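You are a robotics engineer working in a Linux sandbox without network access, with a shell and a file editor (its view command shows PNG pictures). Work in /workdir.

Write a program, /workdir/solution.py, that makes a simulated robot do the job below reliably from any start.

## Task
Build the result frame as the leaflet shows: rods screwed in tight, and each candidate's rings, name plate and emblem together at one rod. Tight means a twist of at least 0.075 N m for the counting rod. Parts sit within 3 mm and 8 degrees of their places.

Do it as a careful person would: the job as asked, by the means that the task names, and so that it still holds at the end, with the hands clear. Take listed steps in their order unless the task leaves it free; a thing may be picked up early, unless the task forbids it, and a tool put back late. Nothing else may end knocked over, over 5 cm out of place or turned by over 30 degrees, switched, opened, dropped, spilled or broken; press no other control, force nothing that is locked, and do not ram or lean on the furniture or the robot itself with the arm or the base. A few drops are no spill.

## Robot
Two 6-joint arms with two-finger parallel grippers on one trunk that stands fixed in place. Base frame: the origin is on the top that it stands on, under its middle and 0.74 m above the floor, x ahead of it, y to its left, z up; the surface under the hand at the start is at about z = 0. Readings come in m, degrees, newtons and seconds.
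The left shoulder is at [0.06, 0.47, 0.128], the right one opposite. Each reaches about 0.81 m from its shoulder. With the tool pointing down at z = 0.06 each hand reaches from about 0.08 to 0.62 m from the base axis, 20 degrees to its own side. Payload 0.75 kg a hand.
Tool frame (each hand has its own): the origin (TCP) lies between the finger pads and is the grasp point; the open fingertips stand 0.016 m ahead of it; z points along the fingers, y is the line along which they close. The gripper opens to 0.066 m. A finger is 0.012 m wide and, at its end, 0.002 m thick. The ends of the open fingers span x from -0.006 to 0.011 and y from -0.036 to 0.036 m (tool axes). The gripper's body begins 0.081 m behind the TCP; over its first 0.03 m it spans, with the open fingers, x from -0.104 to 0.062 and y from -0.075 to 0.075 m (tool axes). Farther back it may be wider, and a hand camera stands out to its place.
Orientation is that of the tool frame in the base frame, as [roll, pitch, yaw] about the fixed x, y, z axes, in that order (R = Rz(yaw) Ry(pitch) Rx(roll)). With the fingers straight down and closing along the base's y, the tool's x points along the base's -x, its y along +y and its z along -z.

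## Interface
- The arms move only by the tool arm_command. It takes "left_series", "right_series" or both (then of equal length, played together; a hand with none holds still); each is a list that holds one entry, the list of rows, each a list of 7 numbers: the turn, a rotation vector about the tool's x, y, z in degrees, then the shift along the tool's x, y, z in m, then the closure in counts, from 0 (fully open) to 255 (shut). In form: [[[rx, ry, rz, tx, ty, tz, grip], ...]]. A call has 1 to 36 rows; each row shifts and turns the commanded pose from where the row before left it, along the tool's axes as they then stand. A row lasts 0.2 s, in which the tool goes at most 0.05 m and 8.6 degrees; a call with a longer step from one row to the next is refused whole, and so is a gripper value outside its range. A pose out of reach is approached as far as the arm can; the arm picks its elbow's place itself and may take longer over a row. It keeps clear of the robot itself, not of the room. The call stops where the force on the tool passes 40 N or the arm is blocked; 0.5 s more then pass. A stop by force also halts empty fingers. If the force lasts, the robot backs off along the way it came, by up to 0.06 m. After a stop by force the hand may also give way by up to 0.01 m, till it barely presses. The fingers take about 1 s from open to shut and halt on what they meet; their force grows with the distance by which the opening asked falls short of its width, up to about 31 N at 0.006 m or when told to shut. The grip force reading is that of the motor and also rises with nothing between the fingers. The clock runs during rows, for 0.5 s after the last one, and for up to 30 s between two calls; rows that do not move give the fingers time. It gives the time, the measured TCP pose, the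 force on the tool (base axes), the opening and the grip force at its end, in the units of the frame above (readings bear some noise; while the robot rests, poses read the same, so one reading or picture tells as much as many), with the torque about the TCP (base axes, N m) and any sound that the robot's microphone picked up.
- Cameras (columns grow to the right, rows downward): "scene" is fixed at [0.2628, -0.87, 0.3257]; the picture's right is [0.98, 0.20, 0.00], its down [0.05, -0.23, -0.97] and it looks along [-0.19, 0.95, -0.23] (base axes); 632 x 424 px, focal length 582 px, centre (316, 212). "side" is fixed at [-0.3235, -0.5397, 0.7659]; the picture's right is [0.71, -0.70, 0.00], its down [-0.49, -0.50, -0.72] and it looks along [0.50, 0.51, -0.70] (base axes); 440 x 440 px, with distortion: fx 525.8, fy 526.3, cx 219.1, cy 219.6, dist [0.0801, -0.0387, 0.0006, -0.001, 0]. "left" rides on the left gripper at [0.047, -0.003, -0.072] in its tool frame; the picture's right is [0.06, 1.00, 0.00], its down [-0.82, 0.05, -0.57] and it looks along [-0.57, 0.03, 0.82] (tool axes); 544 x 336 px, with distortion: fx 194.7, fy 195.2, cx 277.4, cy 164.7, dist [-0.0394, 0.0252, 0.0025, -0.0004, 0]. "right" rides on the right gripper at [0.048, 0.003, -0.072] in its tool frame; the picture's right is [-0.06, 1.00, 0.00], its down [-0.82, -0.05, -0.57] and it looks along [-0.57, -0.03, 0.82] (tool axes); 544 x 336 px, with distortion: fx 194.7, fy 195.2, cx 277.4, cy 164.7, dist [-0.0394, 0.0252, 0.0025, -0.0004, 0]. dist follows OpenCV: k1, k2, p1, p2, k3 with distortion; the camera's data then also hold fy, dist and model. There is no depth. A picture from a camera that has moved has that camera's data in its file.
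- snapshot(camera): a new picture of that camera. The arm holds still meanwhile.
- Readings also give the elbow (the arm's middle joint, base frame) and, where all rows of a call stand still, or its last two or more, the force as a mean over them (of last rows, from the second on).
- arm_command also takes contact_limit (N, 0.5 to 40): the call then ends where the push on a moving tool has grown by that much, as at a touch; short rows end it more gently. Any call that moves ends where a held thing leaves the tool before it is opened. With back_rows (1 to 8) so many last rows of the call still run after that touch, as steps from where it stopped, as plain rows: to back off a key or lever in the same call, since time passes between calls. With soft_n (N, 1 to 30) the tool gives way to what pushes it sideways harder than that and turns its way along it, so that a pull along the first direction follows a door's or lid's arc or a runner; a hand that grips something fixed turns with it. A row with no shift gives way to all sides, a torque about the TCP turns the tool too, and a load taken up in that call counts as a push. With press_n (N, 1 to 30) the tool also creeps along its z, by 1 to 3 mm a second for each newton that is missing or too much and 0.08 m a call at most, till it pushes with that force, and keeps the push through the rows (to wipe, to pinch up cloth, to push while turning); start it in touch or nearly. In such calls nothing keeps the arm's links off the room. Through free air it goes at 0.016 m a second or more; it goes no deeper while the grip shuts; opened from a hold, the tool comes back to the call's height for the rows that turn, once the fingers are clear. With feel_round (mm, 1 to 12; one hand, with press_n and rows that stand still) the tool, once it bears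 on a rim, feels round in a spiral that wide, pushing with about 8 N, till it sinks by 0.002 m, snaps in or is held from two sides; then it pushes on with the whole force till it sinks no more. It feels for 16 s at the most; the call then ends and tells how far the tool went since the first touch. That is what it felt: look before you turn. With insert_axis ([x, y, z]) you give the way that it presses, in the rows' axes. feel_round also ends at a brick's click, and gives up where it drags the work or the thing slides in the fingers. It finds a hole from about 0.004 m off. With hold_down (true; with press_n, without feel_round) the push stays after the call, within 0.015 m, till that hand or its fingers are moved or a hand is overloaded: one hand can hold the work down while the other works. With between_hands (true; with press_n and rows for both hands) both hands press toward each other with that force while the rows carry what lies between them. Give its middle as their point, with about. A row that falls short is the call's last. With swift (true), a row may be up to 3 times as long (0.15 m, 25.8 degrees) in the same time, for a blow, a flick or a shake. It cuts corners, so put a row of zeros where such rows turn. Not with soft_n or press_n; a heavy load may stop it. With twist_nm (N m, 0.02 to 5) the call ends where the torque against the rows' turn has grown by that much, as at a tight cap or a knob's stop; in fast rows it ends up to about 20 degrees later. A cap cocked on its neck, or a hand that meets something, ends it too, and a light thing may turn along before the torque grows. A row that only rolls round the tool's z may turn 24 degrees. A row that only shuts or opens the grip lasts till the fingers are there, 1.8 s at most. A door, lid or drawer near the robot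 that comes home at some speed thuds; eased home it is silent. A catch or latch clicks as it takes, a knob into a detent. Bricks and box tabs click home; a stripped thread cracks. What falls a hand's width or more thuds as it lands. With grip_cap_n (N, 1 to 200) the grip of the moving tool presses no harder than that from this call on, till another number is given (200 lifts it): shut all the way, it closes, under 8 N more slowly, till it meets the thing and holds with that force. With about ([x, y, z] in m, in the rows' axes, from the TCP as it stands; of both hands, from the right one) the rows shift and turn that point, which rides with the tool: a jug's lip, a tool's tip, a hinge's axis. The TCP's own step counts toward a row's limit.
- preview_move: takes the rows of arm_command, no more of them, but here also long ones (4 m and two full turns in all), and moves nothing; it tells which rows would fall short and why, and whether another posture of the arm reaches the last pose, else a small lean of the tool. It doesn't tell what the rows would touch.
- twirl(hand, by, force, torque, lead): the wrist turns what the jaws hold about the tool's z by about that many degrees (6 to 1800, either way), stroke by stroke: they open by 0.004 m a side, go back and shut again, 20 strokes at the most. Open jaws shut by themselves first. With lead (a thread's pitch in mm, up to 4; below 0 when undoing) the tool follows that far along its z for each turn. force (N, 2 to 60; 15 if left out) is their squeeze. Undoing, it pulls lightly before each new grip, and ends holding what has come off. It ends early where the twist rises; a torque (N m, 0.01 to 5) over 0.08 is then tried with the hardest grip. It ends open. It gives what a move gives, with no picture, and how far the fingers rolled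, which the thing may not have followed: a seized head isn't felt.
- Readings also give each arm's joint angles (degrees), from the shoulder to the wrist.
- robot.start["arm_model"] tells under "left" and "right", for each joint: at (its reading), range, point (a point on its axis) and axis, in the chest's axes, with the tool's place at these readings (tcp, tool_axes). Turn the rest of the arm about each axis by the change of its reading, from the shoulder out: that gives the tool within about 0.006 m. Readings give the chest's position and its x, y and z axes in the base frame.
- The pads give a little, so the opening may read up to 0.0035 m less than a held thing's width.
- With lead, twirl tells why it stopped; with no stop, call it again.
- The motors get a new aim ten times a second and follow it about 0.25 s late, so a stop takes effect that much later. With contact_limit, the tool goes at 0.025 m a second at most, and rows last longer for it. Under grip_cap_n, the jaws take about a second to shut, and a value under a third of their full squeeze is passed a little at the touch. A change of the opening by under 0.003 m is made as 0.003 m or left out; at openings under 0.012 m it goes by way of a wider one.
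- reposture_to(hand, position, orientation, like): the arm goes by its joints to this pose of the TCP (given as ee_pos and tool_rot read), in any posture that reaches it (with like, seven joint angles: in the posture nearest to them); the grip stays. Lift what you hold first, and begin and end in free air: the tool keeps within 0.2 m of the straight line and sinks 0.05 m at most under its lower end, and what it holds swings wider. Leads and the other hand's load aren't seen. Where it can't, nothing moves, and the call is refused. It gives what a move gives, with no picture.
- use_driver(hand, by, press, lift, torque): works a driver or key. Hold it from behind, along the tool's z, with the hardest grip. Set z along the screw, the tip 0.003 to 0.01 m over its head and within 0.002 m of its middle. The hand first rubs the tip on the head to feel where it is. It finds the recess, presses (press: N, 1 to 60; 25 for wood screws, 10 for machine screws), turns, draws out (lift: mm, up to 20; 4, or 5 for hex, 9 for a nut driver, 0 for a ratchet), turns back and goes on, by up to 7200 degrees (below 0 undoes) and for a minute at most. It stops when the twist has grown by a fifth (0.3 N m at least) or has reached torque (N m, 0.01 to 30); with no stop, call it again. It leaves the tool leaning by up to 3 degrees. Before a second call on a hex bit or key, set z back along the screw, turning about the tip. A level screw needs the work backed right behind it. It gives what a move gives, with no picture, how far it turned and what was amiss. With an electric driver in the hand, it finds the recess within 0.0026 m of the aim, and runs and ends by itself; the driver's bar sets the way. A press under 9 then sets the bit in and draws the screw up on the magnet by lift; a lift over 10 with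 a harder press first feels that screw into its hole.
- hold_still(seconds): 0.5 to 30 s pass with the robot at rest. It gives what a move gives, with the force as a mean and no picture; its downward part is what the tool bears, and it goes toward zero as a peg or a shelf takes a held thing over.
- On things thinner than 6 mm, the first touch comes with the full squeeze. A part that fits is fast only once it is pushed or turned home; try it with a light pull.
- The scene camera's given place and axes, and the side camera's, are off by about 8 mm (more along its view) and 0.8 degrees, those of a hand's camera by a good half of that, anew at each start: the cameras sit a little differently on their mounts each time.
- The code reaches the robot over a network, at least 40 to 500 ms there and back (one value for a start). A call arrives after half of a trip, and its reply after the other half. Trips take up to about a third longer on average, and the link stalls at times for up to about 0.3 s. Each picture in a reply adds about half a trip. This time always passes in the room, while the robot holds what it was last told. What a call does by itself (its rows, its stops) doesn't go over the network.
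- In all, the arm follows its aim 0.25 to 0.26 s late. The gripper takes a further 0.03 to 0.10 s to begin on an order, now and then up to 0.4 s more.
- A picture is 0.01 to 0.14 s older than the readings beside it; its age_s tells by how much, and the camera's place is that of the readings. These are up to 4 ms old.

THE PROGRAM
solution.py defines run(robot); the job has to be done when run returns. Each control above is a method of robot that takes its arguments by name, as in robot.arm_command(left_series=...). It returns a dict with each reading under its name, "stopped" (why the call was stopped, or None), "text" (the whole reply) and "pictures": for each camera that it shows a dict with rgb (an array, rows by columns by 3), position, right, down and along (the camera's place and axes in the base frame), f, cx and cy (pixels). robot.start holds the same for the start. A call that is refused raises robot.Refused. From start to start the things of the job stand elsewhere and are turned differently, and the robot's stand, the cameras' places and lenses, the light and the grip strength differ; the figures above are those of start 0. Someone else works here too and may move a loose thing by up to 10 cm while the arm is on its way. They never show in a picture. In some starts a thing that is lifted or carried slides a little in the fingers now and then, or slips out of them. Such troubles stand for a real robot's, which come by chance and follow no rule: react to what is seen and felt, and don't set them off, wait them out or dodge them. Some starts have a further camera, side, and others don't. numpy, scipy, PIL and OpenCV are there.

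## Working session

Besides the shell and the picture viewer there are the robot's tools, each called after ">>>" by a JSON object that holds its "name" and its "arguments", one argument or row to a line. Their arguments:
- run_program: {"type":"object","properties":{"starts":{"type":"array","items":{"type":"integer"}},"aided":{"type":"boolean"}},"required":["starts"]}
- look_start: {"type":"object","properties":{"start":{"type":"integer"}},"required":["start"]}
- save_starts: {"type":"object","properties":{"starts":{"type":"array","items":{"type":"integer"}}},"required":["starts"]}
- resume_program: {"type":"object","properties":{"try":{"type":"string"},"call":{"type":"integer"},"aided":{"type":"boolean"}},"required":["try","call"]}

Start 0 reads:
time: 0.0
left_ee_pos: [0.3405, 0.0901, 0.2174]
left_tool_rot: [178.9, -0.8, 179.6]
left_wrist_force: [0.3, 1.2, -0.2]
left_moment: [-0.04, -0.02, 0.01]
left_width: 0.0661
left_grasp_force: 0.0
left_joint angles: [53.6, 24.8, 0.0, 57.2, 0.1, 99.4, 53.1]
left_elbow: [0.1669, 0.3252, 0.375]
right_ee_pos: [0.299, -0.1897, 0.261]
right_tool_rot: [-179.1, -0.7, -179.8]
right_wrist_force: [0.3, -0.5, 0.2]
right_moment: [0.04, -0.03, 0.01]
right_width: 0.0661
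right_grasp_force: 0.1
right_joint angles: [49.6, 2.9, 0.0, 80.2, 0.0, 98.1, 49.3]
right_elbow: [0.1079, -0.413, 0.425]
chest position: [-0.0, -0.0001, 0.1282]
chest axes: [[1.0, -0.0004, 0.0], [0.0004, 1.0, 0.0], [0.0, 0.0, 1.0]]
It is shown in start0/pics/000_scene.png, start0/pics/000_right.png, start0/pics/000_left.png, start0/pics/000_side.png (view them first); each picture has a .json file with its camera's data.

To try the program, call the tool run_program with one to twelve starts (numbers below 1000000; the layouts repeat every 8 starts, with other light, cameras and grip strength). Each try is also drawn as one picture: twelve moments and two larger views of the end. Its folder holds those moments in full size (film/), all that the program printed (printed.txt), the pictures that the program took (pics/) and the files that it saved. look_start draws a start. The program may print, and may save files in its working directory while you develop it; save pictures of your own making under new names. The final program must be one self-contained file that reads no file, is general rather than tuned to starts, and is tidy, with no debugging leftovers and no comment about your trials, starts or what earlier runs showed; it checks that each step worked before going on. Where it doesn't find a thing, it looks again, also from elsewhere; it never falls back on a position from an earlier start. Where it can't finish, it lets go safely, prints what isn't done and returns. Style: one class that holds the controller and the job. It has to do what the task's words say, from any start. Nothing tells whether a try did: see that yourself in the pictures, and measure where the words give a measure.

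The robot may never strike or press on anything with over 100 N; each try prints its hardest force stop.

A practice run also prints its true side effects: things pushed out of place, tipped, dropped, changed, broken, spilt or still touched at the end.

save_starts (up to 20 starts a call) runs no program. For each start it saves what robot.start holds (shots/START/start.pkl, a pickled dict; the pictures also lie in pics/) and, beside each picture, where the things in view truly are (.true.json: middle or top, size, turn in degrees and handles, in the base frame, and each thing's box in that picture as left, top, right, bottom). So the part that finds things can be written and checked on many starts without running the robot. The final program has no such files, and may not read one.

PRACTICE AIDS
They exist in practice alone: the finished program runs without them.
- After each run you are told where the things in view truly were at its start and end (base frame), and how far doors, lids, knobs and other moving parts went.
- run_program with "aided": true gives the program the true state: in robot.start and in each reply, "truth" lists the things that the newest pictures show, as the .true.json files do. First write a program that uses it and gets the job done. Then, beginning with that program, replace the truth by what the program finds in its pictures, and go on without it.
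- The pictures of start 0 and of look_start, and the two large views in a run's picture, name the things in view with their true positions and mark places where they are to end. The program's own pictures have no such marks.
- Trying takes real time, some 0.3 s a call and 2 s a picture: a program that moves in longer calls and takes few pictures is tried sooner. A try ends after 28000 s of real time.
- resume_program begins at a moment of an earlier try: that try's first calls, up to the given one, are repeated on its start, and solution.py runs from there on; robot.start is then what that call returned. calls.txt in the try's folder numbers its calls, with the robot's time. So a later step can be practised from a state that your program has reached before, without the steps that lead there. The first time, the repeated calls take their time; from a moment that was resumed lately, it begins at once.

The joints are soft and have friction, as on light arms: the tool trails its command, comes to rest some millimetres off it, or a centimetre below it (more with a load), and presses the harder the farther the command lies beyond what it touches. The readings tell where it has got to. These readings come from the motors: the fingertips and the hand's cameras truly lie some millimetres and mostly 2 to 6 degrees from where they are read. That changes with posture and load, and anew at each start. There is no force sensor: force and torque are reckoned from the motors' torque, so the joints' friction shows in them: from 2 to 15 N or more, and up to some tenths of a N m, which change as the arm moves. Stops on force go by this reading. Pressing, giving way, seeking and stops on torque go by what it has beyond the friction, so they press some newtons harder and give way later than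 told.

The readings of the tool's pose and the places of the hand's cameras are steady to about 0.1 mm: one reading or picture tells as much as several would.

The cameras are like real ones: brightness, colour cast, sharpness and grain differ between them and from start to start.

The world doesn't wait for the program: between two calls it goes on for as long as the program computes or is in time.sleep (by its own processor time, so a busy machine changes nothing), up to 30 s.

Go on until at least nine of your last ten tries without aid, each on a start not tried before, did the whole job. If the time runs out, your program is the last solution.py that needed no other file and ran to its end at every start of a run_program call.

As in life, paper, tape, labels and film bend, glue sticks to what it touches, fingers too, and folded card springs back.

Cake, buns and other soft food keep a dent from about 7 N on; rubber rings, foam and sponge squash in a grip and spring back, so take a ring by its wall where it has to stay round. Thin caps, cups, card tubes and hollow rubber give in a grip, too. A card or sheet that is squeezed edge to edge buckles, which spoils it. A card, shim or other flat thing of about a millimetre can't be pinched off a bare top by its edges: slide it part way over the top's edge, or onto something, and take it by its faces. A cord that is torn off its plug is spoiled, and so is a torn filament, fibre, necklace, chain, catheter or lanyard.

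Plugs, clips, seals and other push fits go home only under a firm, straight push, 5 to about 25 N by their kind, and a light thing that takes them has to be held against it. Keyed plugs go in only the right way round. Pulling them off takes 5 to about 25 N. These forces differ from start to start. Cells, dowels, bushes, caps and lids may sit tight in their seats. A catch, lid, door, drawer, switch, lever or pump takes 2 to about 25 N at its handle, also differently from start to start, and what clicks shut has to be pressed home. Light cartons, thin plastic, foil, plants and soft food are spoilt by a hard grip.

```bash
cd /workdir; ls -laR . | head -60; cat start0/pics/*.json; nproc; free -g; python3 -c "import sys,numpy,scipy,cv2,PIL;print(sys.version,numpy.__version__,scipy.__version__,cv2.__version__,PIL.__version__)"
```

```text
.:
total 16
drwxr-xr-x  4 agent agent 4096 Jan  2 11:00 .
drwxr-xr-x 22 root  root  4096 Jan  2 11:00 ..
drwxr-xr-x  2 agent agent 4096 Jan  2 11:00 pics
drwxr-xr-x  3 agent agent 4096 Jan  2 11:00 start0

./pics:
total 8
drwxr-xr-x 2 agent agent 4096 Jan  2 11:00 .
drwxr-xr-x 4 agent agent 4096 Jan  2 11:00 ..

./start0:
total 12
drwxr-xr-x 3 agent agent 4096 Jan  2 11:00 .
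drwxr-xr-x 4 agent agent 4096 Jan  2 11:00 ..
drwxr-xr-x 2 agent agent 4096 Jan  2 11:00 pics

./start0/pics:
total 1200
drwxr-xr-x 2 agent agent   4096 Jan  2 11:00 .
drwxr-xr-x 3 agent agent   4096 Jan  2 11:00 ..
-rw-r--r-- 1 agent agent    275 Jan  1  1970 000_left.json
-rw-r--r-- 1 agent agent 219144 Jan  1  1970 000_left.png
-rw-r--r-- 1 agent agent    279 Jan  1  1970 000_right.json
-rw-r--r-- 1 agent agent 224502 Jan  1  1970 000_right.png
-rw-r--r-- 1 agent agent    194 Jan  1  1970 000_scene.json
-rw-r--r-- 1 agent agent 410918 Jan  1  1970 000_scene.png
-rw-r--r-- 1 agent agent    274 Jan  1  1970 000_side.json
-rw-r--r-- 1 agent agent 341730 Jan  1  1970 000_side.png
{"position": [0.2949, 0.0874, 0.2896], "right": [-0.052, 0.9984, 0.0214], "down": [0.8255, 0.0309, 0.5636], "along": [0.5621, 0.047, -0.8258], "f": 194.7, "cx": 277.4, "cy": 164.7, "fy": 195.2, "dist": [-0.0394, 0.0252, 0.0025, -0.0004, 0], "model": "radial", "age_s": 0.043}{"position": [0.2511, -0.1848, 0.3326], "right": [0.0558, 0.9983, -0.0152], "down": [0.8244, -0.0375, 0.5648], "along": [0.5632, -0.044, -0.8251], "f": 194.7, "cx": 277.4, "cy": 164.7, "fy": 195.2, "dist": [-0.0394, 0.0252, 0.0025, -0.0004, 0], "model": "radial", "age_s": 0.053}{"position": [0.2628, -0.87, 0.3257], "right": [0.9802, 0.1982, 0.0], "down": [0.0458, -0.2262, -0.973], "along": [-0.1929, 0.9537, -0.2308], "f": 582.5, "cx": 316.0, "cy": 212.0, "age_s": 0.04}{"position": [-0.3235, -0.5397, 0.7659], "right": [0.7126, -0.7016, 0.0], "down": [-0.49, -0.4977, -0.7157], "along": [0.5021, 0.51, -0.6984], "f": 525.8, "cx": 219.1, "cy": 219.6, "fy": 526.3, "dist": [0.0801, -0.0387, 0.0006, -0.001, 0], "model": "radial", "age_s": 0.042}2
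               total        used        free      shared  buff/cache   available
Mem:               3           0           3           0           0           3
Swap:              0           0           0
3.13.15 (main, Aug  5 2026, 12:25:43) [GCC 15.3.0] 2.3.5 1.16.1 4.12.0 12.3.0
```

View /workdir/start0/pics/000_scene.png

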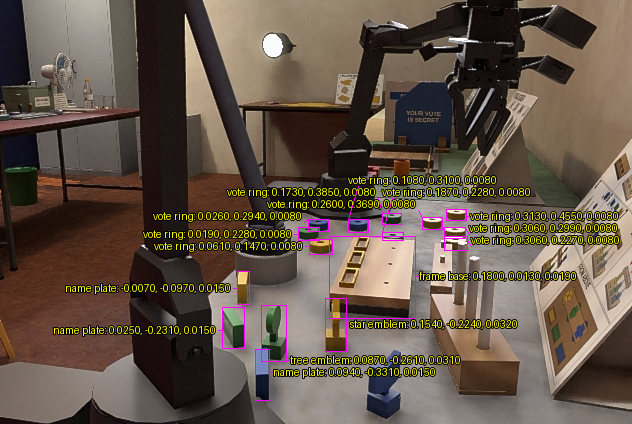

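View /workdir/start0/pics/000_right.png

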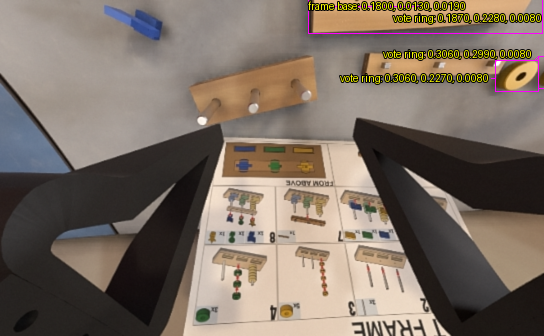

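View /workdir/start0/pics/000_left.png

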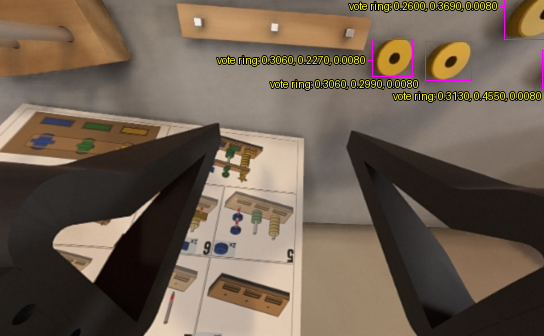

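View /workdir/start0/pics/000_side.png

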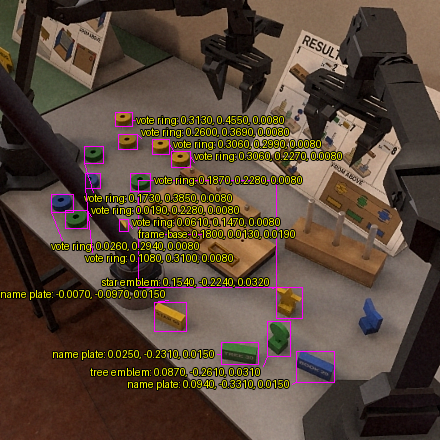

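>>> {"name": "save_starts", "arguments": {
  "starts": [0,1,2,3,4,5,6,7,8,9,10,11,12,13,14,15]
}}

```text
shots/0: start.pkl, pics/000_scene.true.json, pics/000_right.true.json, pics/000_left.true.json, pics/000_side.true.json
shots/1: start.pkl, pics/000_scene.true.json, pics/000_right.true.json, pics/000_left.true.json, pics/000_side.true.json
shots/2: start.pkl, pics/000_scene.true.json, pics/000_right.true.json, pics/000_left.true.json, pics/000_side.true.json
shots/3: start.pkl, pics/000_scene.true.json, pics/000_right.true.json, pics/000_left.true.json, pics/000_side.true.json
shots/4: start.pkl, pics/000_scene.true.json, pics/000_right.true.json, pics/000_left.true.json, pics/000_side.true.json
shots/5: start.pkl, pics/000_scene.true.json, pics/000_right.true.json, pics/000_left.true.json, pics/000_side.true.json
shots/6: start.pkl, pics/000_scene.true.json, pics/000_right.true.json, pics/000_left.true.json, pics/000_side.true.json
shots/7: start.pkl, pics/000_scene.true.json, pics/000_right.true.json, pics/000_left.true.json, pics/000_side.true.json
shots/8: start.pkl, pics/000_scene.true.json, pics/000_right.true.json, pics/000_left.true.json, pics/000_side.true.json
shots/9: start.pkl, pics/000_scene.true.json, pics/000_right.true.json, pics/000_left.true.json, pics/000_side.true.json
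shots/10: start.pkl, pics/000_scene.true.json, pics/000_right.true.json, pics/000_left.true.json, pics/000_side.true.json
shots/11: start.pkl, pics/000_scene.true.json, pics/000_right.true.json, pics/000_left.true.json, pics/000_side.true.json
shots/12: start.pkl, pics/000_scene.true.json, pics/000_right.true.json, pics/000_left.true.json, pics/000_side.true.json
shots/13: start.pkl, pics/000_scene.true.json, pics/000_right.true.json, pics/000_left.true.json, pics/000_side.true.json
shots/14: start.pkl, pics/000_scene.true.json, pics/000_right.true.json, pics/000_left.true.json, pics/000_side.true.json
shots/15: start.pkl, pics/000_scene.true.json, pics/000_right.true.json, pics/000_left.true.json, pics/000_side.true.json
```

>>> {"name": "look_start", "arguments": {
  "start": 1
}}

```text
time: 0.0
left_ee_pos: [0.333, 0.1155, 0.2179]
left_tool_rot: [179.0, -0.9, 179.6]
left_wrist_force: [0.4, 1.0, -0.3]
left_moment: [-0.01, -0.01, -0.01]
left_width: 0.066
left_grasp_force: 0.1
left_joint angles: [52.3, 18.8, 0.0, 66.5, 0.1, 96.1, 51.9]
left_elbow: [0.154, 0.349, 0.393]
right_ee_pos: [0.3081, -0.1708, 0.2407]
right_tool_rot: [-179.0, -0.8, -179.7]
right_wrist_force: [-0.2, 0.3, -0.2]
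right_moment: [-0.03, 0.02, 0.0]
right_width: 0.066
right_grasp_force: 0.0
right_joint angles: [50.3, 6.7, 0.0, 79.2, 0.0, 95.4, 49.9]
right_elbow: [0.1201, -0.3979, 0.4192]
chest position: [0.0, -0.0001, 0.128]
chest axes: [[1.0, -0.0004, 0.0], [0.0004, 1.0, 0.0], [0.0, 0.0, 1.0]]
pictures: runs/002_start1/pics/000_scene.png, runs/002_start1/pics/000_right.png, runs/002_start1/pics/000_left.png, runs/002_start1/pics/000_side.png
```

```bash
cd /workdir; ls shots/0 shots/0/pics; for c in scene side left right; do echo $c; cat shots/0/pics/000_$c.true.json; echo; done; python3 -c "
import pickle
d=pickle.load(open('shots/0/start.pkl','rb'))
for k,v in d.items():
    if k=='pictures':
        for c,p in v.items(): print(c,{a:(b if a!='rgb' else b.shape) for a,b in p.items()})
    else: print(k,v)
"
```

```text
shots/0:
pics
start.pkl

shots/0/pics:
000_left.json
000_left.png
000_left.true.json
000_right.json
000_right.png
000_right.true.json
000_scene.json
000_scene.png
000_scene.true.json
000_side.json
000_side.png
000_side.true.json
scene
{"time_s": 0.0, "things": [{"name": "frame base", "centre": [0.18, 0.013, 0.019], "size": [0.28, 0.11, 0.038], "yaw": -89.0, "tilt": 0, "foot_top_z": [0.0, 0.038], "box": [329, 236, 415, 318]}, {"name": "vote ring", "centre": [0.306, 0.227, 0.008], "size": [0.042, 0.042, 0.016], "yaw": -76.0, "tilt": 0, "foot_top_z": [0.0, 0.016], "box": [444, 236, 467, 250]}, {"name": "vote ring", "centre": [0.306, 0.299, 0.008], "size": [0.042, 0.042, 0.016], "yaw": -100.0, "tilt": 0, "foot_top_z": [0.0, 0.016], "box": [444, 227, 465, 238]}, {"name": "vote ring", "centre": [0.26, 0.369, 0.008], "size": [0.042, 0.042, 0.016], "yaw": -105.0, "tilt": 0, "foot_top_z": [0.0, 0.016], "box": [422, 217, 442, 229]}, {"name": "vote ring", "centre": [0.313, 0.455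, 0.008], "size": [0.042, 0.042, 0.016], "yaw": -73.0, "tilt": 0, "foot_top_z": [0.0, 0.016], "box": [446, 209, 466, 220]}, {"name": "vote ring", "centre": [0.061, 0.147, 0.008], "size": [0.042, 0.042, 0.016], "yaw": -91.0, "tilt": 0, "foot_top_z": [0.0, 0.016], "box": [309, 239, 332, 254]}, {"name": "name plate", "centre": [-0.007, -0.097, 0.015], "size": [0.056, 0.014, 0.03], "yaw": -74.0, "tilt": 0, "foot_top_z": [0.0, 0.03], "box": [237, 271, 249, 304]}, {"name": "star emblem", "centre": [0.154, -0.224, 0.032], "size": [0.046, 0.024, 0.063], "yaw": -78.0, "tilt": 0, "foot_top_z": [0.0, 0.063], "box": [325, 298, 346, 351]}, {"name": "vote ring", "centre": [0.187, 0.228, 0.008], "size": [0.042, 0.042, 0.016], "yaw": -57.0, "tilt": 0, "foot_top_z": [0.0, 0.016], "box": [382, 232, 403, 240]}, {"name": "vote ring", "centre": [0.173, 0.385, 0.008], "size": [0.042, 0.042, 0.016], "yaw": -88.0, "tilt": 0, "foot_top_z": [0.0, 0.016], "box": [382, 213, 401, 224]}, {"name": "vote ring", "centre": [0.019, 0.228, 0.008], "size": [0.042, 0.042, 0.016], "yaw": -87.0, "tilt": 0, "foot_top_z": [0.0, 0.016], "box": [298, 227, 319, 240]}, {"name": "name plate", "centre": [0.025, -0.231, 0.015], "size": [0.056, 0.014, 0.03], "yaw": -56.0, "tilt": 0, "foot_top_z": [0.0, 0.03], "box": [222, 307, 244, 348]}, {"name": "tree emblem", "centre": [0.087, -0.261, 0.031], "size": [0.036, 0.024, 0.062], "yaw": -91.0, "tilt": 0, "foot_top_z": [0.0, 0.062], "box": [261, 305, 286, 361]}, {"name": "vote ring", "centre": [0.026, 0.294, 0.008], "size": [0.042, 0.042, 0.016], "yaw": -114.0, "tilt": 0, "foot_top_z": [0.0, 0.016], "box": [308, 219, 328, 231]}, {"name": "vote ring", "centre": [0.108, 0.31, 0.008], "size": [0.042, 0.042, 0.016], "yaw": -80.0, "tilt": 0, "foot_top_z": [0.0, 0.016], "box": [348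, 219, 368, 232]}, {"name": "name plate", "centre": [0.094, -0.331, 0.015], "size": [0.056, 0.014, 0.03], "yaw": -73.0, "tilt": 0, "foot_top_z": [0.0, 0.03], "box": [255, 349, 269, 400]}]}
side
{"time_s": 0.0, "things": [{"name": "frame base", "centre": [0.18, 0.013, 0.019], "size": [0.28, 0.11, 0.038], "yaw": -89.0, "tilt": 0, "foot_top_z": [0.0, 0.038], "box": [138, 180, 276, 287]}, {"name": "vote ring", "centre": [0.306, 0.227, 0.008], "size": [0.042, 0.042, 0.016], "yaw": -76.0, "tilt": 0, "foot_top_z": [0.0, 0.016], "box": [171, 151, 190, 167]}, {"name": "vote ring", "centre": [0.306, 0.299, 0.008], "size": [0.042, 0.042, 0.016], "yaw": -100.0, "tilt": 0, "foot_top_z": [0.0, 0.016], "box": [152, 139, 169, 154]}, {"name": "vote ring", "centre": [0.26, 0.369, 0.008], "size": [0.042, 0.042, 0.016], "yaw": -105.0, "tilt": 0, "foot_top_z": [0.0, 0.016], "box": [118, 134, 137, 149]}, {"name": "vote ring", "centre": [0.313, 0.455, 0.008], "size": [0.042, 0.042, 0.016], "yaw": -73.0, "tilt": 0, "foot_top_z": [0.0, 0.016], "box": [115, 112, 132, 126]}, {"name": "vote ring", "centre": [0.061, 0.147, 0.008], "size": [0.042, 0.042, 0.016], "yaw": -91.0, "tilt": 0, "foot_top_z": [0.0, 0.016], "box": [119, 219, 128, 231]}, {"name": "name plate", "centre": [-0.007, -0.097, 0.015], "size": [0.056, 0.014, 0.03], "yaw": -74.0, "tilt": 0, "foot_top_z": [0.0, 0.03], "box": [154, 302, 186, 331]}, {"name": "star emblem", "centre": [0.154, -0.224, 0.032], "size": [0.046, 0.024, 0.063], "yaw": -78.0, "tilt": 0, "foot_top_z": [0.0, 0.063], "box": [276, 287, 302, 318]}, {"name": "vote ring", "centre": [0.187, 0.228, 0.008], "size": [0.042, 0.042, 0.016], "yaw": -57.0, "tilt": 0, "foot_top_z": [0.0, 0.016], "box": [130, 173, 150, 191]}, {"name": "vote ring", "centre": [0.173, 0.385, 0.008], "size":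 [0.042, 0.042, 0.016], "yaw": -88.0, "tilt": 0, "foot_top_z": [0.0, 0.016], "box": [84, 146, 103, 163]}, {"name": "vote ring", "centre": [0.019, 0.228, 0.008], "size": [0.042, 0.042, 0.016], "yaw": -87.0, "tilt": 0, "foot_top_z": [0.0, 0.016], "box": [65, 210, 87, 228]}, {"name": "name plate", "centre": [0.025, -0.231, 0.015], "size": [0.056, 0.014, 0.03], "yaw": -56.0, "tilt": 0, "foot_top_z": [0.0, 0.03], "box": [221, 342, 258, 364]}, {"name": "tree emblem", "centre": [0.087, -0.261, 0.031], "size": [0.036, 0.024, 0.062], "yaw": -91.0, "tilt": 0, "foot_top_z": [0.0, 0.062], "box": [267, 321, 290, 356]}, {"name": "vote ring", "centre": [0.026, 0.294, 0.008], "size": [0.042, 0.042, 0.016], "yaw": -114.0, "tilt": 0, "foot_top_z": [0.0, 0.016], "box": [51, 194, 73, 212]}, {"name": "vote ring", "centre": [0.108, 0.31, 0.008], "size": [0.042, 0.042, 0.016], "yaw": -80.0, "tilt": 0, "foot_top_z": [0.0, 0.016], "box": [85, 173, 100, 188]}, {"name": "name plate", "centre": [0.094, -0.331, 0.015], "size": [0.056, 0.014, 0.03], "yaw": -73.0, "tilt": 0, "foot_top_z": [0.0, 0.03], "box": [296, 351, 334, 382]}]}
left
{"time_s": 0.0, "things": [{"name": "frame base", "centre": [0.18, 0.013, 0.019], "size": [0.28, 0.11, 0.038], "yaw": -89.0, "tilt": 0, "foot_top_z": [0.0, 0.038]}, {"name": "vote ring", "centre": [0.306, 0.227, 0.008], "size": [0.042, 0.042, 0.016], "yaw": -76.0, "tilt": 0, "foot_top_z": [0.0, 0.016], "box": [372, 39, 412, 76]}, {"name": "vote ring", "centre": [0.306, 0.299, 0.008], "size": [0.042, 0.042, 0.016], "yaw": -100.0, "tilt": 0, "foot_top_z": [0.0, 0.016], "box": [425, 41, 471, 80]}, {"name": "vote ring", "centre": [0.26, 0.369, 0.008], "size": [0.042, 0.042, 0.016], "yaw": -105.0, "tilt": 0, "foot_top_z": [0.0, 0.016], "box": [504, -24, 587, 39]}, {"name":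 "vote ring", "centre": [0.313, 0.455, 0.008], "size": [0.042, 0.042, 0.016], "yaw": -73.0, "tilt": 0, "foot_top_z": [0.0, 0.016], "box": [542, 50, 575, 88]}, {"name": "vote ring", "centre": [0.061, 0.147, 0.008], "size": [0.042, 0.042, 0.016], "yaw": -91.0, "tilt": 0, "foot_top_z": [0.0, 0.016]}, {"name": "name plate", "centre": [-0.007, -0.097, 0.015], "size": [0.056, 0.014, 0.03], "yaw": -74.0, "tilt": 0, "foot_top_z": [0.0, 0.03]}, {"name": "star emblem", "centre": [0.154, -0.224, 0.032], "size": [0.046, 0.024, 0.063], "yaw": -78.0, "tilt": 0, "foot_top_z": [0.0, 0.063]}, {"name": "vote ring", "centre": [0.187, 0.228, 0.008], "size": [0.042, 0.042, 0.016], "yaw": -57.0, "tilt": 0, "foot_top_z": [0.0, 0.016]}, {"name": "vote ring", "centre": [0.173, 0.385, 0.008], "size": [0.042, 0.042, 0.016], "yaw": -88.0, "tilt": 0, "foot_top_z": [0.0, 0.016]}, {"name": "vote ring", "centre": [0.019, 0.228, 0.008], "size": [0.042, 0.042, 0.016], "yaw": -87.0, "tilt": 0, "foot_top_z": [0.0, 0.016]}, {"name": "name plate", "centre": [0.025, -0.231, 0.015], "size": [0.056, 0.014, 0.03], "yaw": -56.0, "tilt": 0, "foot_top_z": [0.0, 0.03]}, {"name": "tree emblem", "centre": [0.087, -0.261, 0.031], "size": [0.036, 0.024, 0.062], "yaw": -91.0, "tilt": 0, "foot_top_z": [0.0, 0.062]}, {"name": "vote ring", "centre": [0.026, 0.294, 0.008], "size": [0.042, 0.042, 0.016], "yaw": -114.0, "tilt": 0, "foot_top_z": [0.0, 0.016]}, {"name": "vote ring", "centre": [0.108, 0.31, 0.008], "size": [0.042, 0.042, 0.016], "yaw": -80.0, "tilt": 0, "foot_top_z": [0.0, 0.016]}, {"name": "name plate", "centre": [0.094, -0.331, 0.015], "size": [0.056, 0.014, 0.03], "yaw": -73.0, "tilt": 0, "foot_top_z": [0.0, 0.03]}]}
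right
{"time_s": 0.0, "things": [{"name": "frame base", "centre": [0.18, 0.013, 0.019], "size": [0.28, 0.11, 0.038], "yaw": -89.0, "tilt": 0, "foot_top_z": [0.0, 0.038], "box": [308, -17, 542, 33]}, {"name": "vote ring", "centre": [0.306, 0.227, 0.008], "size": [0.042, 0.042, 0.016], "yaw": -76.0, "tilt": 0, "foot_top_z": [0.0, 0.016], "box": [495, 60, 538, 91]}, {"name": "vote ring", "centre": [0.306, 0.299, 0.008], "size": [0.042, 0.042, 0.016], "yaw": -100.0, "tilt": 0, "foot_top_z": [0.0, 0.016], "box": [538, 56, 574, 88]}, {"name": "vote ring", "centre": [0.26, 0.369, 0.008], "size": [0.042, 0.042, 0.016], "yaw": -105.0, "tilt": 0, "foot_top_z": [0.0, 0.016]}, {"name": "vote ring", "centre": [0.313, 0.455, 0.008], "size": [0.042, 0.042, 0.016], "yaw": -73.0, "tilt": 0, "foot_top_z": [0.0, 0.016]}, {"name": "vote ring", "centre": [0.061, 0.147, 0.008], "size": [0.042, 0.042, 0.016], "yaw": -91.0, "tilt": 0, "foot_top_z": [0.0, 0.016]}, {"name": "name plate", "centre": [-0.007, -0.097, 0.015], "size": [0.056, 0.014, 0.03], "yaw": -74.0, "tilt": 0, "foot_top_z": [0.0, 0.03]}, {"name": "star emblem", "centre": [0.154, -0.224, 0.032], "size": [0.046, 0.024, 0.063], "yaw": -78.0, "tilt": 0, "foot_top_z": [0.0, 0.063]}, {"name": "vote ring", "centre": [0.187, 0.228, 0.008], "size": [0.042, 0.042, 0.016], "yaw": -57.0, "tilt": 0, "foot_top_z": [0.0, 0.016], "box": [561, -24, 587, -8]}, {"name": "vote ring", "centre": [0.173, 0.385, 0.008], "size": [0.042, 0.042, 0.016], "yaw": -88.0, "tilt": 0, "foot_top_z": [0.0, 0.016]}, {"name": "vote ring", "centre": [0.019, 0.228, 0.008], "size": [0.042, 0.042, 0.016], "yaw": -87.0, "tilt": 0, "foot_top_z": [0.0, 0.016]}, {"name": "name plate", "centre": [0.025, -0.231, 0.015], "size": [0.056, 0.014, 0.03], "yaw": -56.0, "tilt": 0, "foot_top_z":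 [0.0, 0.03]}, {"name": "tree emblem", "centre": [0.087, -0.261, 0.031], "size": [0.036, 0.024, 0.062], "yaw": -91.0, "tilt": 0, "foot_top_z": [0.0, 0.062]}, {"name": "vote ring", "centre": [0.026, 0.294, 0.008], "size": [0.042, 0.042, 0.016], "yaw": -114.0, "tilt": 0, "foot_top_z": [0.0, 0.016]}, {"name": "vote ring", "centre": [0.108, 0.31, 0.008], "size": [0.042, 0.042, 0.016], "yaw": -80.0, "tilt": 0, "foot_top_z": [0.0, 0.016]}, {"name": "name plate", "centre": [0.094, -0.331, 0.015], "size": [0.056, 0.014, 0.03], "yaw": -73.0, "tilt": 0, "foot_top_z": [0.0, 0.03]}]}
stopped None
text time: 0.0
left_ee_pos: [0.3405, 0.0901, 0.2174]
left_tool_rot: [178.9, -0.8, 179.6]
left_wrist_force: [0.3, 1.2, -0.2]
left_moment: [-0.04, -0.02, 0.01]
left_width: 0.0661
left_grasp_force: 0.0
left_joint angles: [53.6, 24.8, 0.0, 57.2, 0.1, 99.4, 53.1]
left_elbow: [0.1669, 0.3252, 0.375]
right_ee_pos: [0.299, -0.1897, 0.261]
right_tool_rot: [-179.1, -0.7, -179.8]
right_wrist_force: [0.3, -0.5, 0.2]
right_moment: [0.04, -0.03, 0.01]
right_width: 0.0661
right_grasp_force: 0.1
right_joint angles: [49.6, 2.9, 0.0, 80.2, 0.0, 98.1, 49.3]
right_elbow: [0.1079, -0.413, 0.425]
chest position: [-0.0, -0.0001, 0.1282]
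chest axes: [[1.0, -0.0004, 0.0], [0.0004, 1.0, 0.0], [0.0, 0.0, 1.0]]
time 0.0
left_ee_pos [0.3405, 0.0901, 0.2174]
left_tool_rot [178.9, -0.8, 179.6]
left_wrist_force [0.3, 1.2, -0.2]
left_moment [-0.04, -0.02, 0.01]
left_width 0.0661
left_grasp_force 0.0
left_joint angles [53.6, 24.8, 0.0, 57.2, 0.1, 99.4, 53.1]
left_elbow [0.1669, 0.3252, 0.375]
right_ee_pos [0.299, -0.1897, 0.261]
right_tool_rot [-179.1, -0.7, -179.8]
right_wrist_force [0.3, -0.5, 0.2]
right_moment [0.04, -0.03, 0.01]
right_width 0.0661
right_grasp_force 0.1
right_joint angles [49.6, 2.9, 0.0, 80.2, 0.0, 98.1, 49.3]
right_elbow [0.1079, -0.413, 0.425]
chest position [-0.0, -0.0001, 0.1282]
chest axes [[1.0, -0.0004, 0.0], [0.0004, 1.0, 0.0], [0.0, 0.0, 1.0]]
scene {'position': array([ 0.2628, -0.87  ,  0.3257]), 'right': array([0.9802, 0.1982, 0.    ]), 'down': array([ 0.0458, -0.2262, -0.973 ]), 'along': array([-0.1929,  0.9537, -0.2308]), 'f': 582.5, 'cx': 316.0, 'cy': 212.0, 'age_s': 0.04, 'rgb': (424, 632, 3)}
right {'position': array([ 0.2511, -0.1848,  0.3326]), 'right': array([ 0.0558,  0.9983, -0.0152]), 'down': array([ 0.8244, -0.0375,  0.5648]), 'along': array([ 0.5632, -0.044 , -0.8251]), 'f': 194.7, 'cx': 277.4, 'cy': 164.7, 'fy': 195.2, 'dist': array([-0.0394,  0.0252,  0.0025, -0.0004,  0.    ]), 'model': 'radial', 'age_s': 0.053, 'rgb': (336, 544, 3)}
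left {'position': array([0.2949, 0.0874, 0.2896]), 'right': array([-0.052 ,  0.9984,  0.0214]), 'down': array([0.8255, 0.0309, 0.5636]), 'along': array([ 0.5621,  0.047 , -0.8258]), 'f': 194.7, 'cx': 277.4, 'cy': 164.7, 'fy': 195.2, 'dist': array([-0.0394,  0.0252,  0.0025, -0.0004,  0.    ]), 'model': 'radial', 'age_s': 0.043, 'rgb': (336, 544, 3)}
side {'position': array([-0.3235, -0.5397,  0.7659]), 'right': array([ 0.7126, -0.7016,  0.    ]), 'down': array([-0.49  , -0.4977, -0.7157]), 'along': array([ 0.5021,  0.51  , -0.6984]), 'f': 525.8, 'cx': 219.1, 'cy': 219.6, 'fy': 526.3, 'dist': array([ 0.0801, -0.0387,  0.0006, -0.001 ,  0.    ]), 'model': 'radial', 'age_s': 0.042, 'rgb': (440, 440, 3)}
arm_model {'left': {'at': [53.55, 24.79, 0.0, 57.24, 0.05, 99.37, 53.11], 'range': [[-175.0, 175.0], [-104.0, 70.0], [0.0, 0.0], [2.0, 178.0], [-175.0, 175.0], [-105.0, 126.0], [-175.0, 175.0]], 'point': [[0.06, 0.47, -0.048], [0.06, 0.47, 0.0], [0.06, 0.47, 0.0], [0.1669, 0.3253, 0.2474], [0.2845, 0.166, 0.2751], [0.3434, 0.0863, 0.289], [0.3418, 0.0883, 0.1843]], 'axis': [[0.0, 0.0, -1.0], [0.8044, 0.5941, 0.0], [0.0, 0.0, 0.0], [0.8044, 0.5941, 0.0], [-0.5884, 0.7966, -0.1386], [0.8045, 0.594, -0.0009], [0.0153, -0.0192, 0.9997]], 'slides': [False, False, False, False, False, False, False], 'tcp': [0.3404, 0.0902, 0.0893], 'tool_axes': [[-0.9999, 0.0069, 0.0146], [0.0072, 0.9998, 0.019], [-0.0145, 0.0191, -0.9997]]}, 'right': {'at': [49.57, 2.92, 0.0, 80.16, 0.0, 98.1, 49.27], 'range': [[-175.0, 175.0], [-104.0, 70.0], [0.0, 0.0], [2.0, 178.0], [-175.0, 175.0], [-105.0, 126.0], [-175.0, 175.0]], 'point': [[0.06, -0.47, -0.048], [0.06, -0.47, 0.0], [0.06, -0.47, 0.0], [0.1085, -0.4131, 0.2966], [0.2372, -0.262, 0.3207], [0.3016, -0.1864, 0.3328], [0.3002, -0.1881, 0.2281]],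 'axis': [[0.0, 0.0, 1.0], [-0.7611, 0.6486, 0.0], [0.0, 0.0, 0.0], [-0.7611, 0.6486, 0.0], [0.6438, 0.7556, 0.1206], [-0.7612, 0.6486, 0.0001], [-0.0133, -0.0155, -0.9998]], 'slides': [False, False, False, False, False, False, False], 'tcp': [0.299, -0.1895, 0.1331], 'tool_axes': [[-0.9999, -0.0043, 0.0126], [-0.0045, 0.9999, -0.0155], [-0.0125, -0.0155, -0.9998]]}}
```

View /workdir/runs/002_start1/pics/000_side.png

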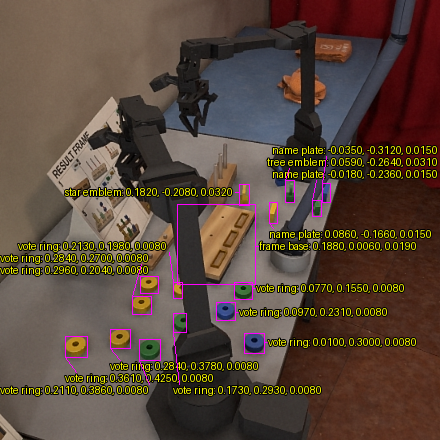

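```bash
cd /workdir; mkdir -p tmp; cat > tools.py <<'E'
import pickle,cv2,numpy as np,json
def load(s): return pickle.load(open(f'/workdir/shots/{s}/start.pkl','rb'))
def save(name,rgb,k=1):
    im=cv2.resize(rgb,None,fx=k,fy=k,interpolation=cv2.INTER_CUBIC) if k!=1 else rgb
    cv2.imwrite('/workdir/tmp/'+name+'.png',im[:,:,::-1])
E
python3 -c "
from tools import *
for s in range(16):
    d=load(s); print(s,list(d['pictures']), d['left_ee_pos'],d['right_ee_pos'], d['chest position'], d['arm_model']['left']['point'][1],[ (c,p['position'].round(2).tolist(),p['f'],p['rgb'].shape) for c,p in d['pictures'].items() if c in('scene','side')])
d=load(0)
save('a',d['pictures']['scene']['rgb'][130:,180:],3)
save('b',d['pictures']['right']['rgb'],2.5)
ims=[load(s)['pictures']['scene']['rgb'] for s in range(8)]
print([i.shape for i in ims])
ims=[cv2.resize(i,(632,424)) for i in ims]
save('c',np.vstack([np.hstack(ims[i:i+2]) for i in range(0,8,2)]))
"
```

```text
0 ['scene', 'right', 'left', 'side'] [0.3405, 0.0901, 0.2174] [0.299, -0.1897, 0.261] [-0.0, -0.0001, 0.1282] [0.06, 0.47, 0.0] [('scene', [0.26, -0.87, 0.33], 582.5, (424, 632, 3)), ('side', [-0.32, -0.54, 0.77], 525.8, (440, 440, 3))]
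1 ['scene', 'right', 'left', 'side'] [0.333, 0.1155, 0.2179] [0.3081, -0.1708, 0.2407] [0.0, -0.0001, 0.128] [0.06, 0.47, 0.0] [('scene', [-0.5, 0.69, 0.55], 503.4, (424, 632, 3)), ('side', [-0.19, 1.09, 0.91], 561.8, (440, 440, 3))]
2 ['scene', 'right', 'left', 'side'] [0.3236, 0.1423, 0.2708] [0.3955, -0.469, 0.2634] [-0.0, -0.0, 0.1279] [0.06, 0.47, 0.0] [('scene', [-0.4, -1.09, 0.72], 582.5, (424, 632, 3)), ('side', [-0.4, 0.45, 0.91], 328.7, (440, 440, 3))]
3 ['scene', 'right', 'left', 'side'] [0.2748, 0.0891, 0.2729] [0.3217, -0.143, 0.2397] [-0.0002, -0.0001, 0.128] [0.06, 0.47, 0.0] [('scene', [0.39, -0.82, 0.43], 570.3, (424, 632, 3)), ('side', [-0.32, -0.54, 0.75], 515.2, (440, 440, 3))]
4 ['scene', 'right', 'left', 'side'] [0.3203, 0.1503, 0.2521] [0.3201, -0.146, 0.2183] [0.0001, -0.0002, 0.128] [0.06, 0.47, 0.0] [('scene', [-0.37, -0.69, 0.54], 508.5, (424, 632, 3)), ('side', [-0.65, 0.75, 1.56], 582.1, (440, 440, 3))]
5 ['scene', 'right', 'left', 'side'] [0.3312, 0.1219, 0.2389] [0.302, -0.1832, 0.2701] [0.0, -0.0, 0.1279] [0.06, 0.47, 0.0] [('scene', [0.29, -0.78, 0.45], 537.2, (424, 632, 3)), ('side', [-0.5, -0.74, 0.92], 582.1, (440, 440, 3))]
6 ['scene', 'right', 'left', 'side'] [0.33, 0.1252, 0.2175] [0.2763, -0.0812, 0.2581] [-0.0001, 0.0, 0.128] [0.06, 0.47, 0.0] [('scene', [-0.55, -0.64, 0.43], 582.5, (424, 632, 3)), ('side', [-0.07, 1.14, 1.5], 582.1, (440, 440, 3))]
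7 ['scene', 'right', 'left', 'side'] [0.2863, 0.0236, 0.2172] [0.3945, -0.4697, 0.2125] [-0.0001, -0.0002, 0.128] [0.06, 0.47, 0.0] [('scene', [-0.55, 0.59, 0.5], 514.5, (424, 632, 3)), ('side', [-0.35, -1.25, 1.27], 582.1, (440, 440, 3))]
8 ['scene', 'right', 'left', 'side'] [0.3386, 0.0966, 0.2176] [0.3647, -0.2033, 0.2184] [-0.0001, -0.0, 0.128] [0.06, 0.47, 0.0] [('scene', [-0.49, -0.64, 0.34], 582.5, (424, 632, 3)), ('side', [-0.31, -0.35, 0.92], 436.0, (440, 440, 3))]
9 ['scene', 'right', 'left', 'side'] [0.3465, 0.0626, 0.2167] [0.3005, -0.1861, 0.2923] [0.0001, 0.0, 0.128] [0.06, 0.47, 0.0] [('scene', [-0.59, 0.67, 0.39], 508.6, (424, 632, 3)), ('side', [-0.46, -1.08, 1.35], 582.1, (440, 440, 3))]
10 ['scene', 'right', 'left', 'side'] [0.3328, 0.1183, 0.2669] [0.395, -0.469, 0.2597] [-0.0001, 0.0001, 0.1282] [0.06, 0.47, 0.0] [('scene', [-0.62, 0.55, 0.55], 494.4, (424, 632, 3)), ('side', [-0.61, 0.55, 1.17], 462.3, (440, 440, 3))]
11 ['scene', 'right', 'left', 'side'] [0.333, 0.1164, 0.2172] [0.3113, -0.1657, 0.2646] [-0.0001, 0.0, 0.1281] [0.06, 0.47, 0.0] [('scene', [0.46, -0.8, 0.43], 582.5, (424, 632, 3)), ('side', [-0.47, 0.63, 1.16], 474.3, (440, 440, 3))]
12 ['scene', 'right', 'left', 'side'] [0.3635, 0.206, 0.2186] [0.3361, -0.1009, 0.2172] [-0.0001, 0.0001, 0.1281] [0.06, 0.47, 0.0] [('scene', [-0.26, -0.74, 0.54], 489.5, (424, 632, 3)), ('side', [-0.4, 0.58, 0.81], 331.2, (440, 440, 3))]
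13 ['scene', 'right', 'left', 'side'] [0.3276, 0.13, 0.2181] [0.3279, -0.1275, 0.2435] [-0.0, 0.0, 0.1281] [0.06, 0.47, 0.0] [('scene', [-0.51, -0.54, 0.4], 538.8, (424, 632, 3)), ('side', [-0.5, -0.51, 1.11], 512.9, (440, 440, 3))]
14 ['scene', 'right', 'left', 'side'] [0.3332, 0.1159, 0.2171] [0.3205, -0.1473, 0.2184] [-0.0001, -0.0002, 0.1281] [0.06, 0.47, 0.0] [('scene', [0.43, -0.86, 0.36], 549.4, (424, 632, 3)), ('side', [-0.7, -0.68, 0.96], 582.1, (440, 440, 3))]
15 ['scene', 'right', 'left', 'side'] [0.2874, -0.0001, 0.2169] [0.3945, -0.4692, 0.2127] [-0.0, 0.0001, 0.1279] [0.06, 0.47, 0.0] [('scene', [-0.58, 0.55, 0.52], 504.5, (424, 632, 3)), ('side', [-0.2, -0.48, 0.96], 394.6, (440, 440, 3))]
[(424, 632, 3), (424, 632, 3), (424, 632, 3), (424, 632, 3), (424, 632, 3), (424, 632, 3), (424, 632, 3), (424, 632, 3)]
```

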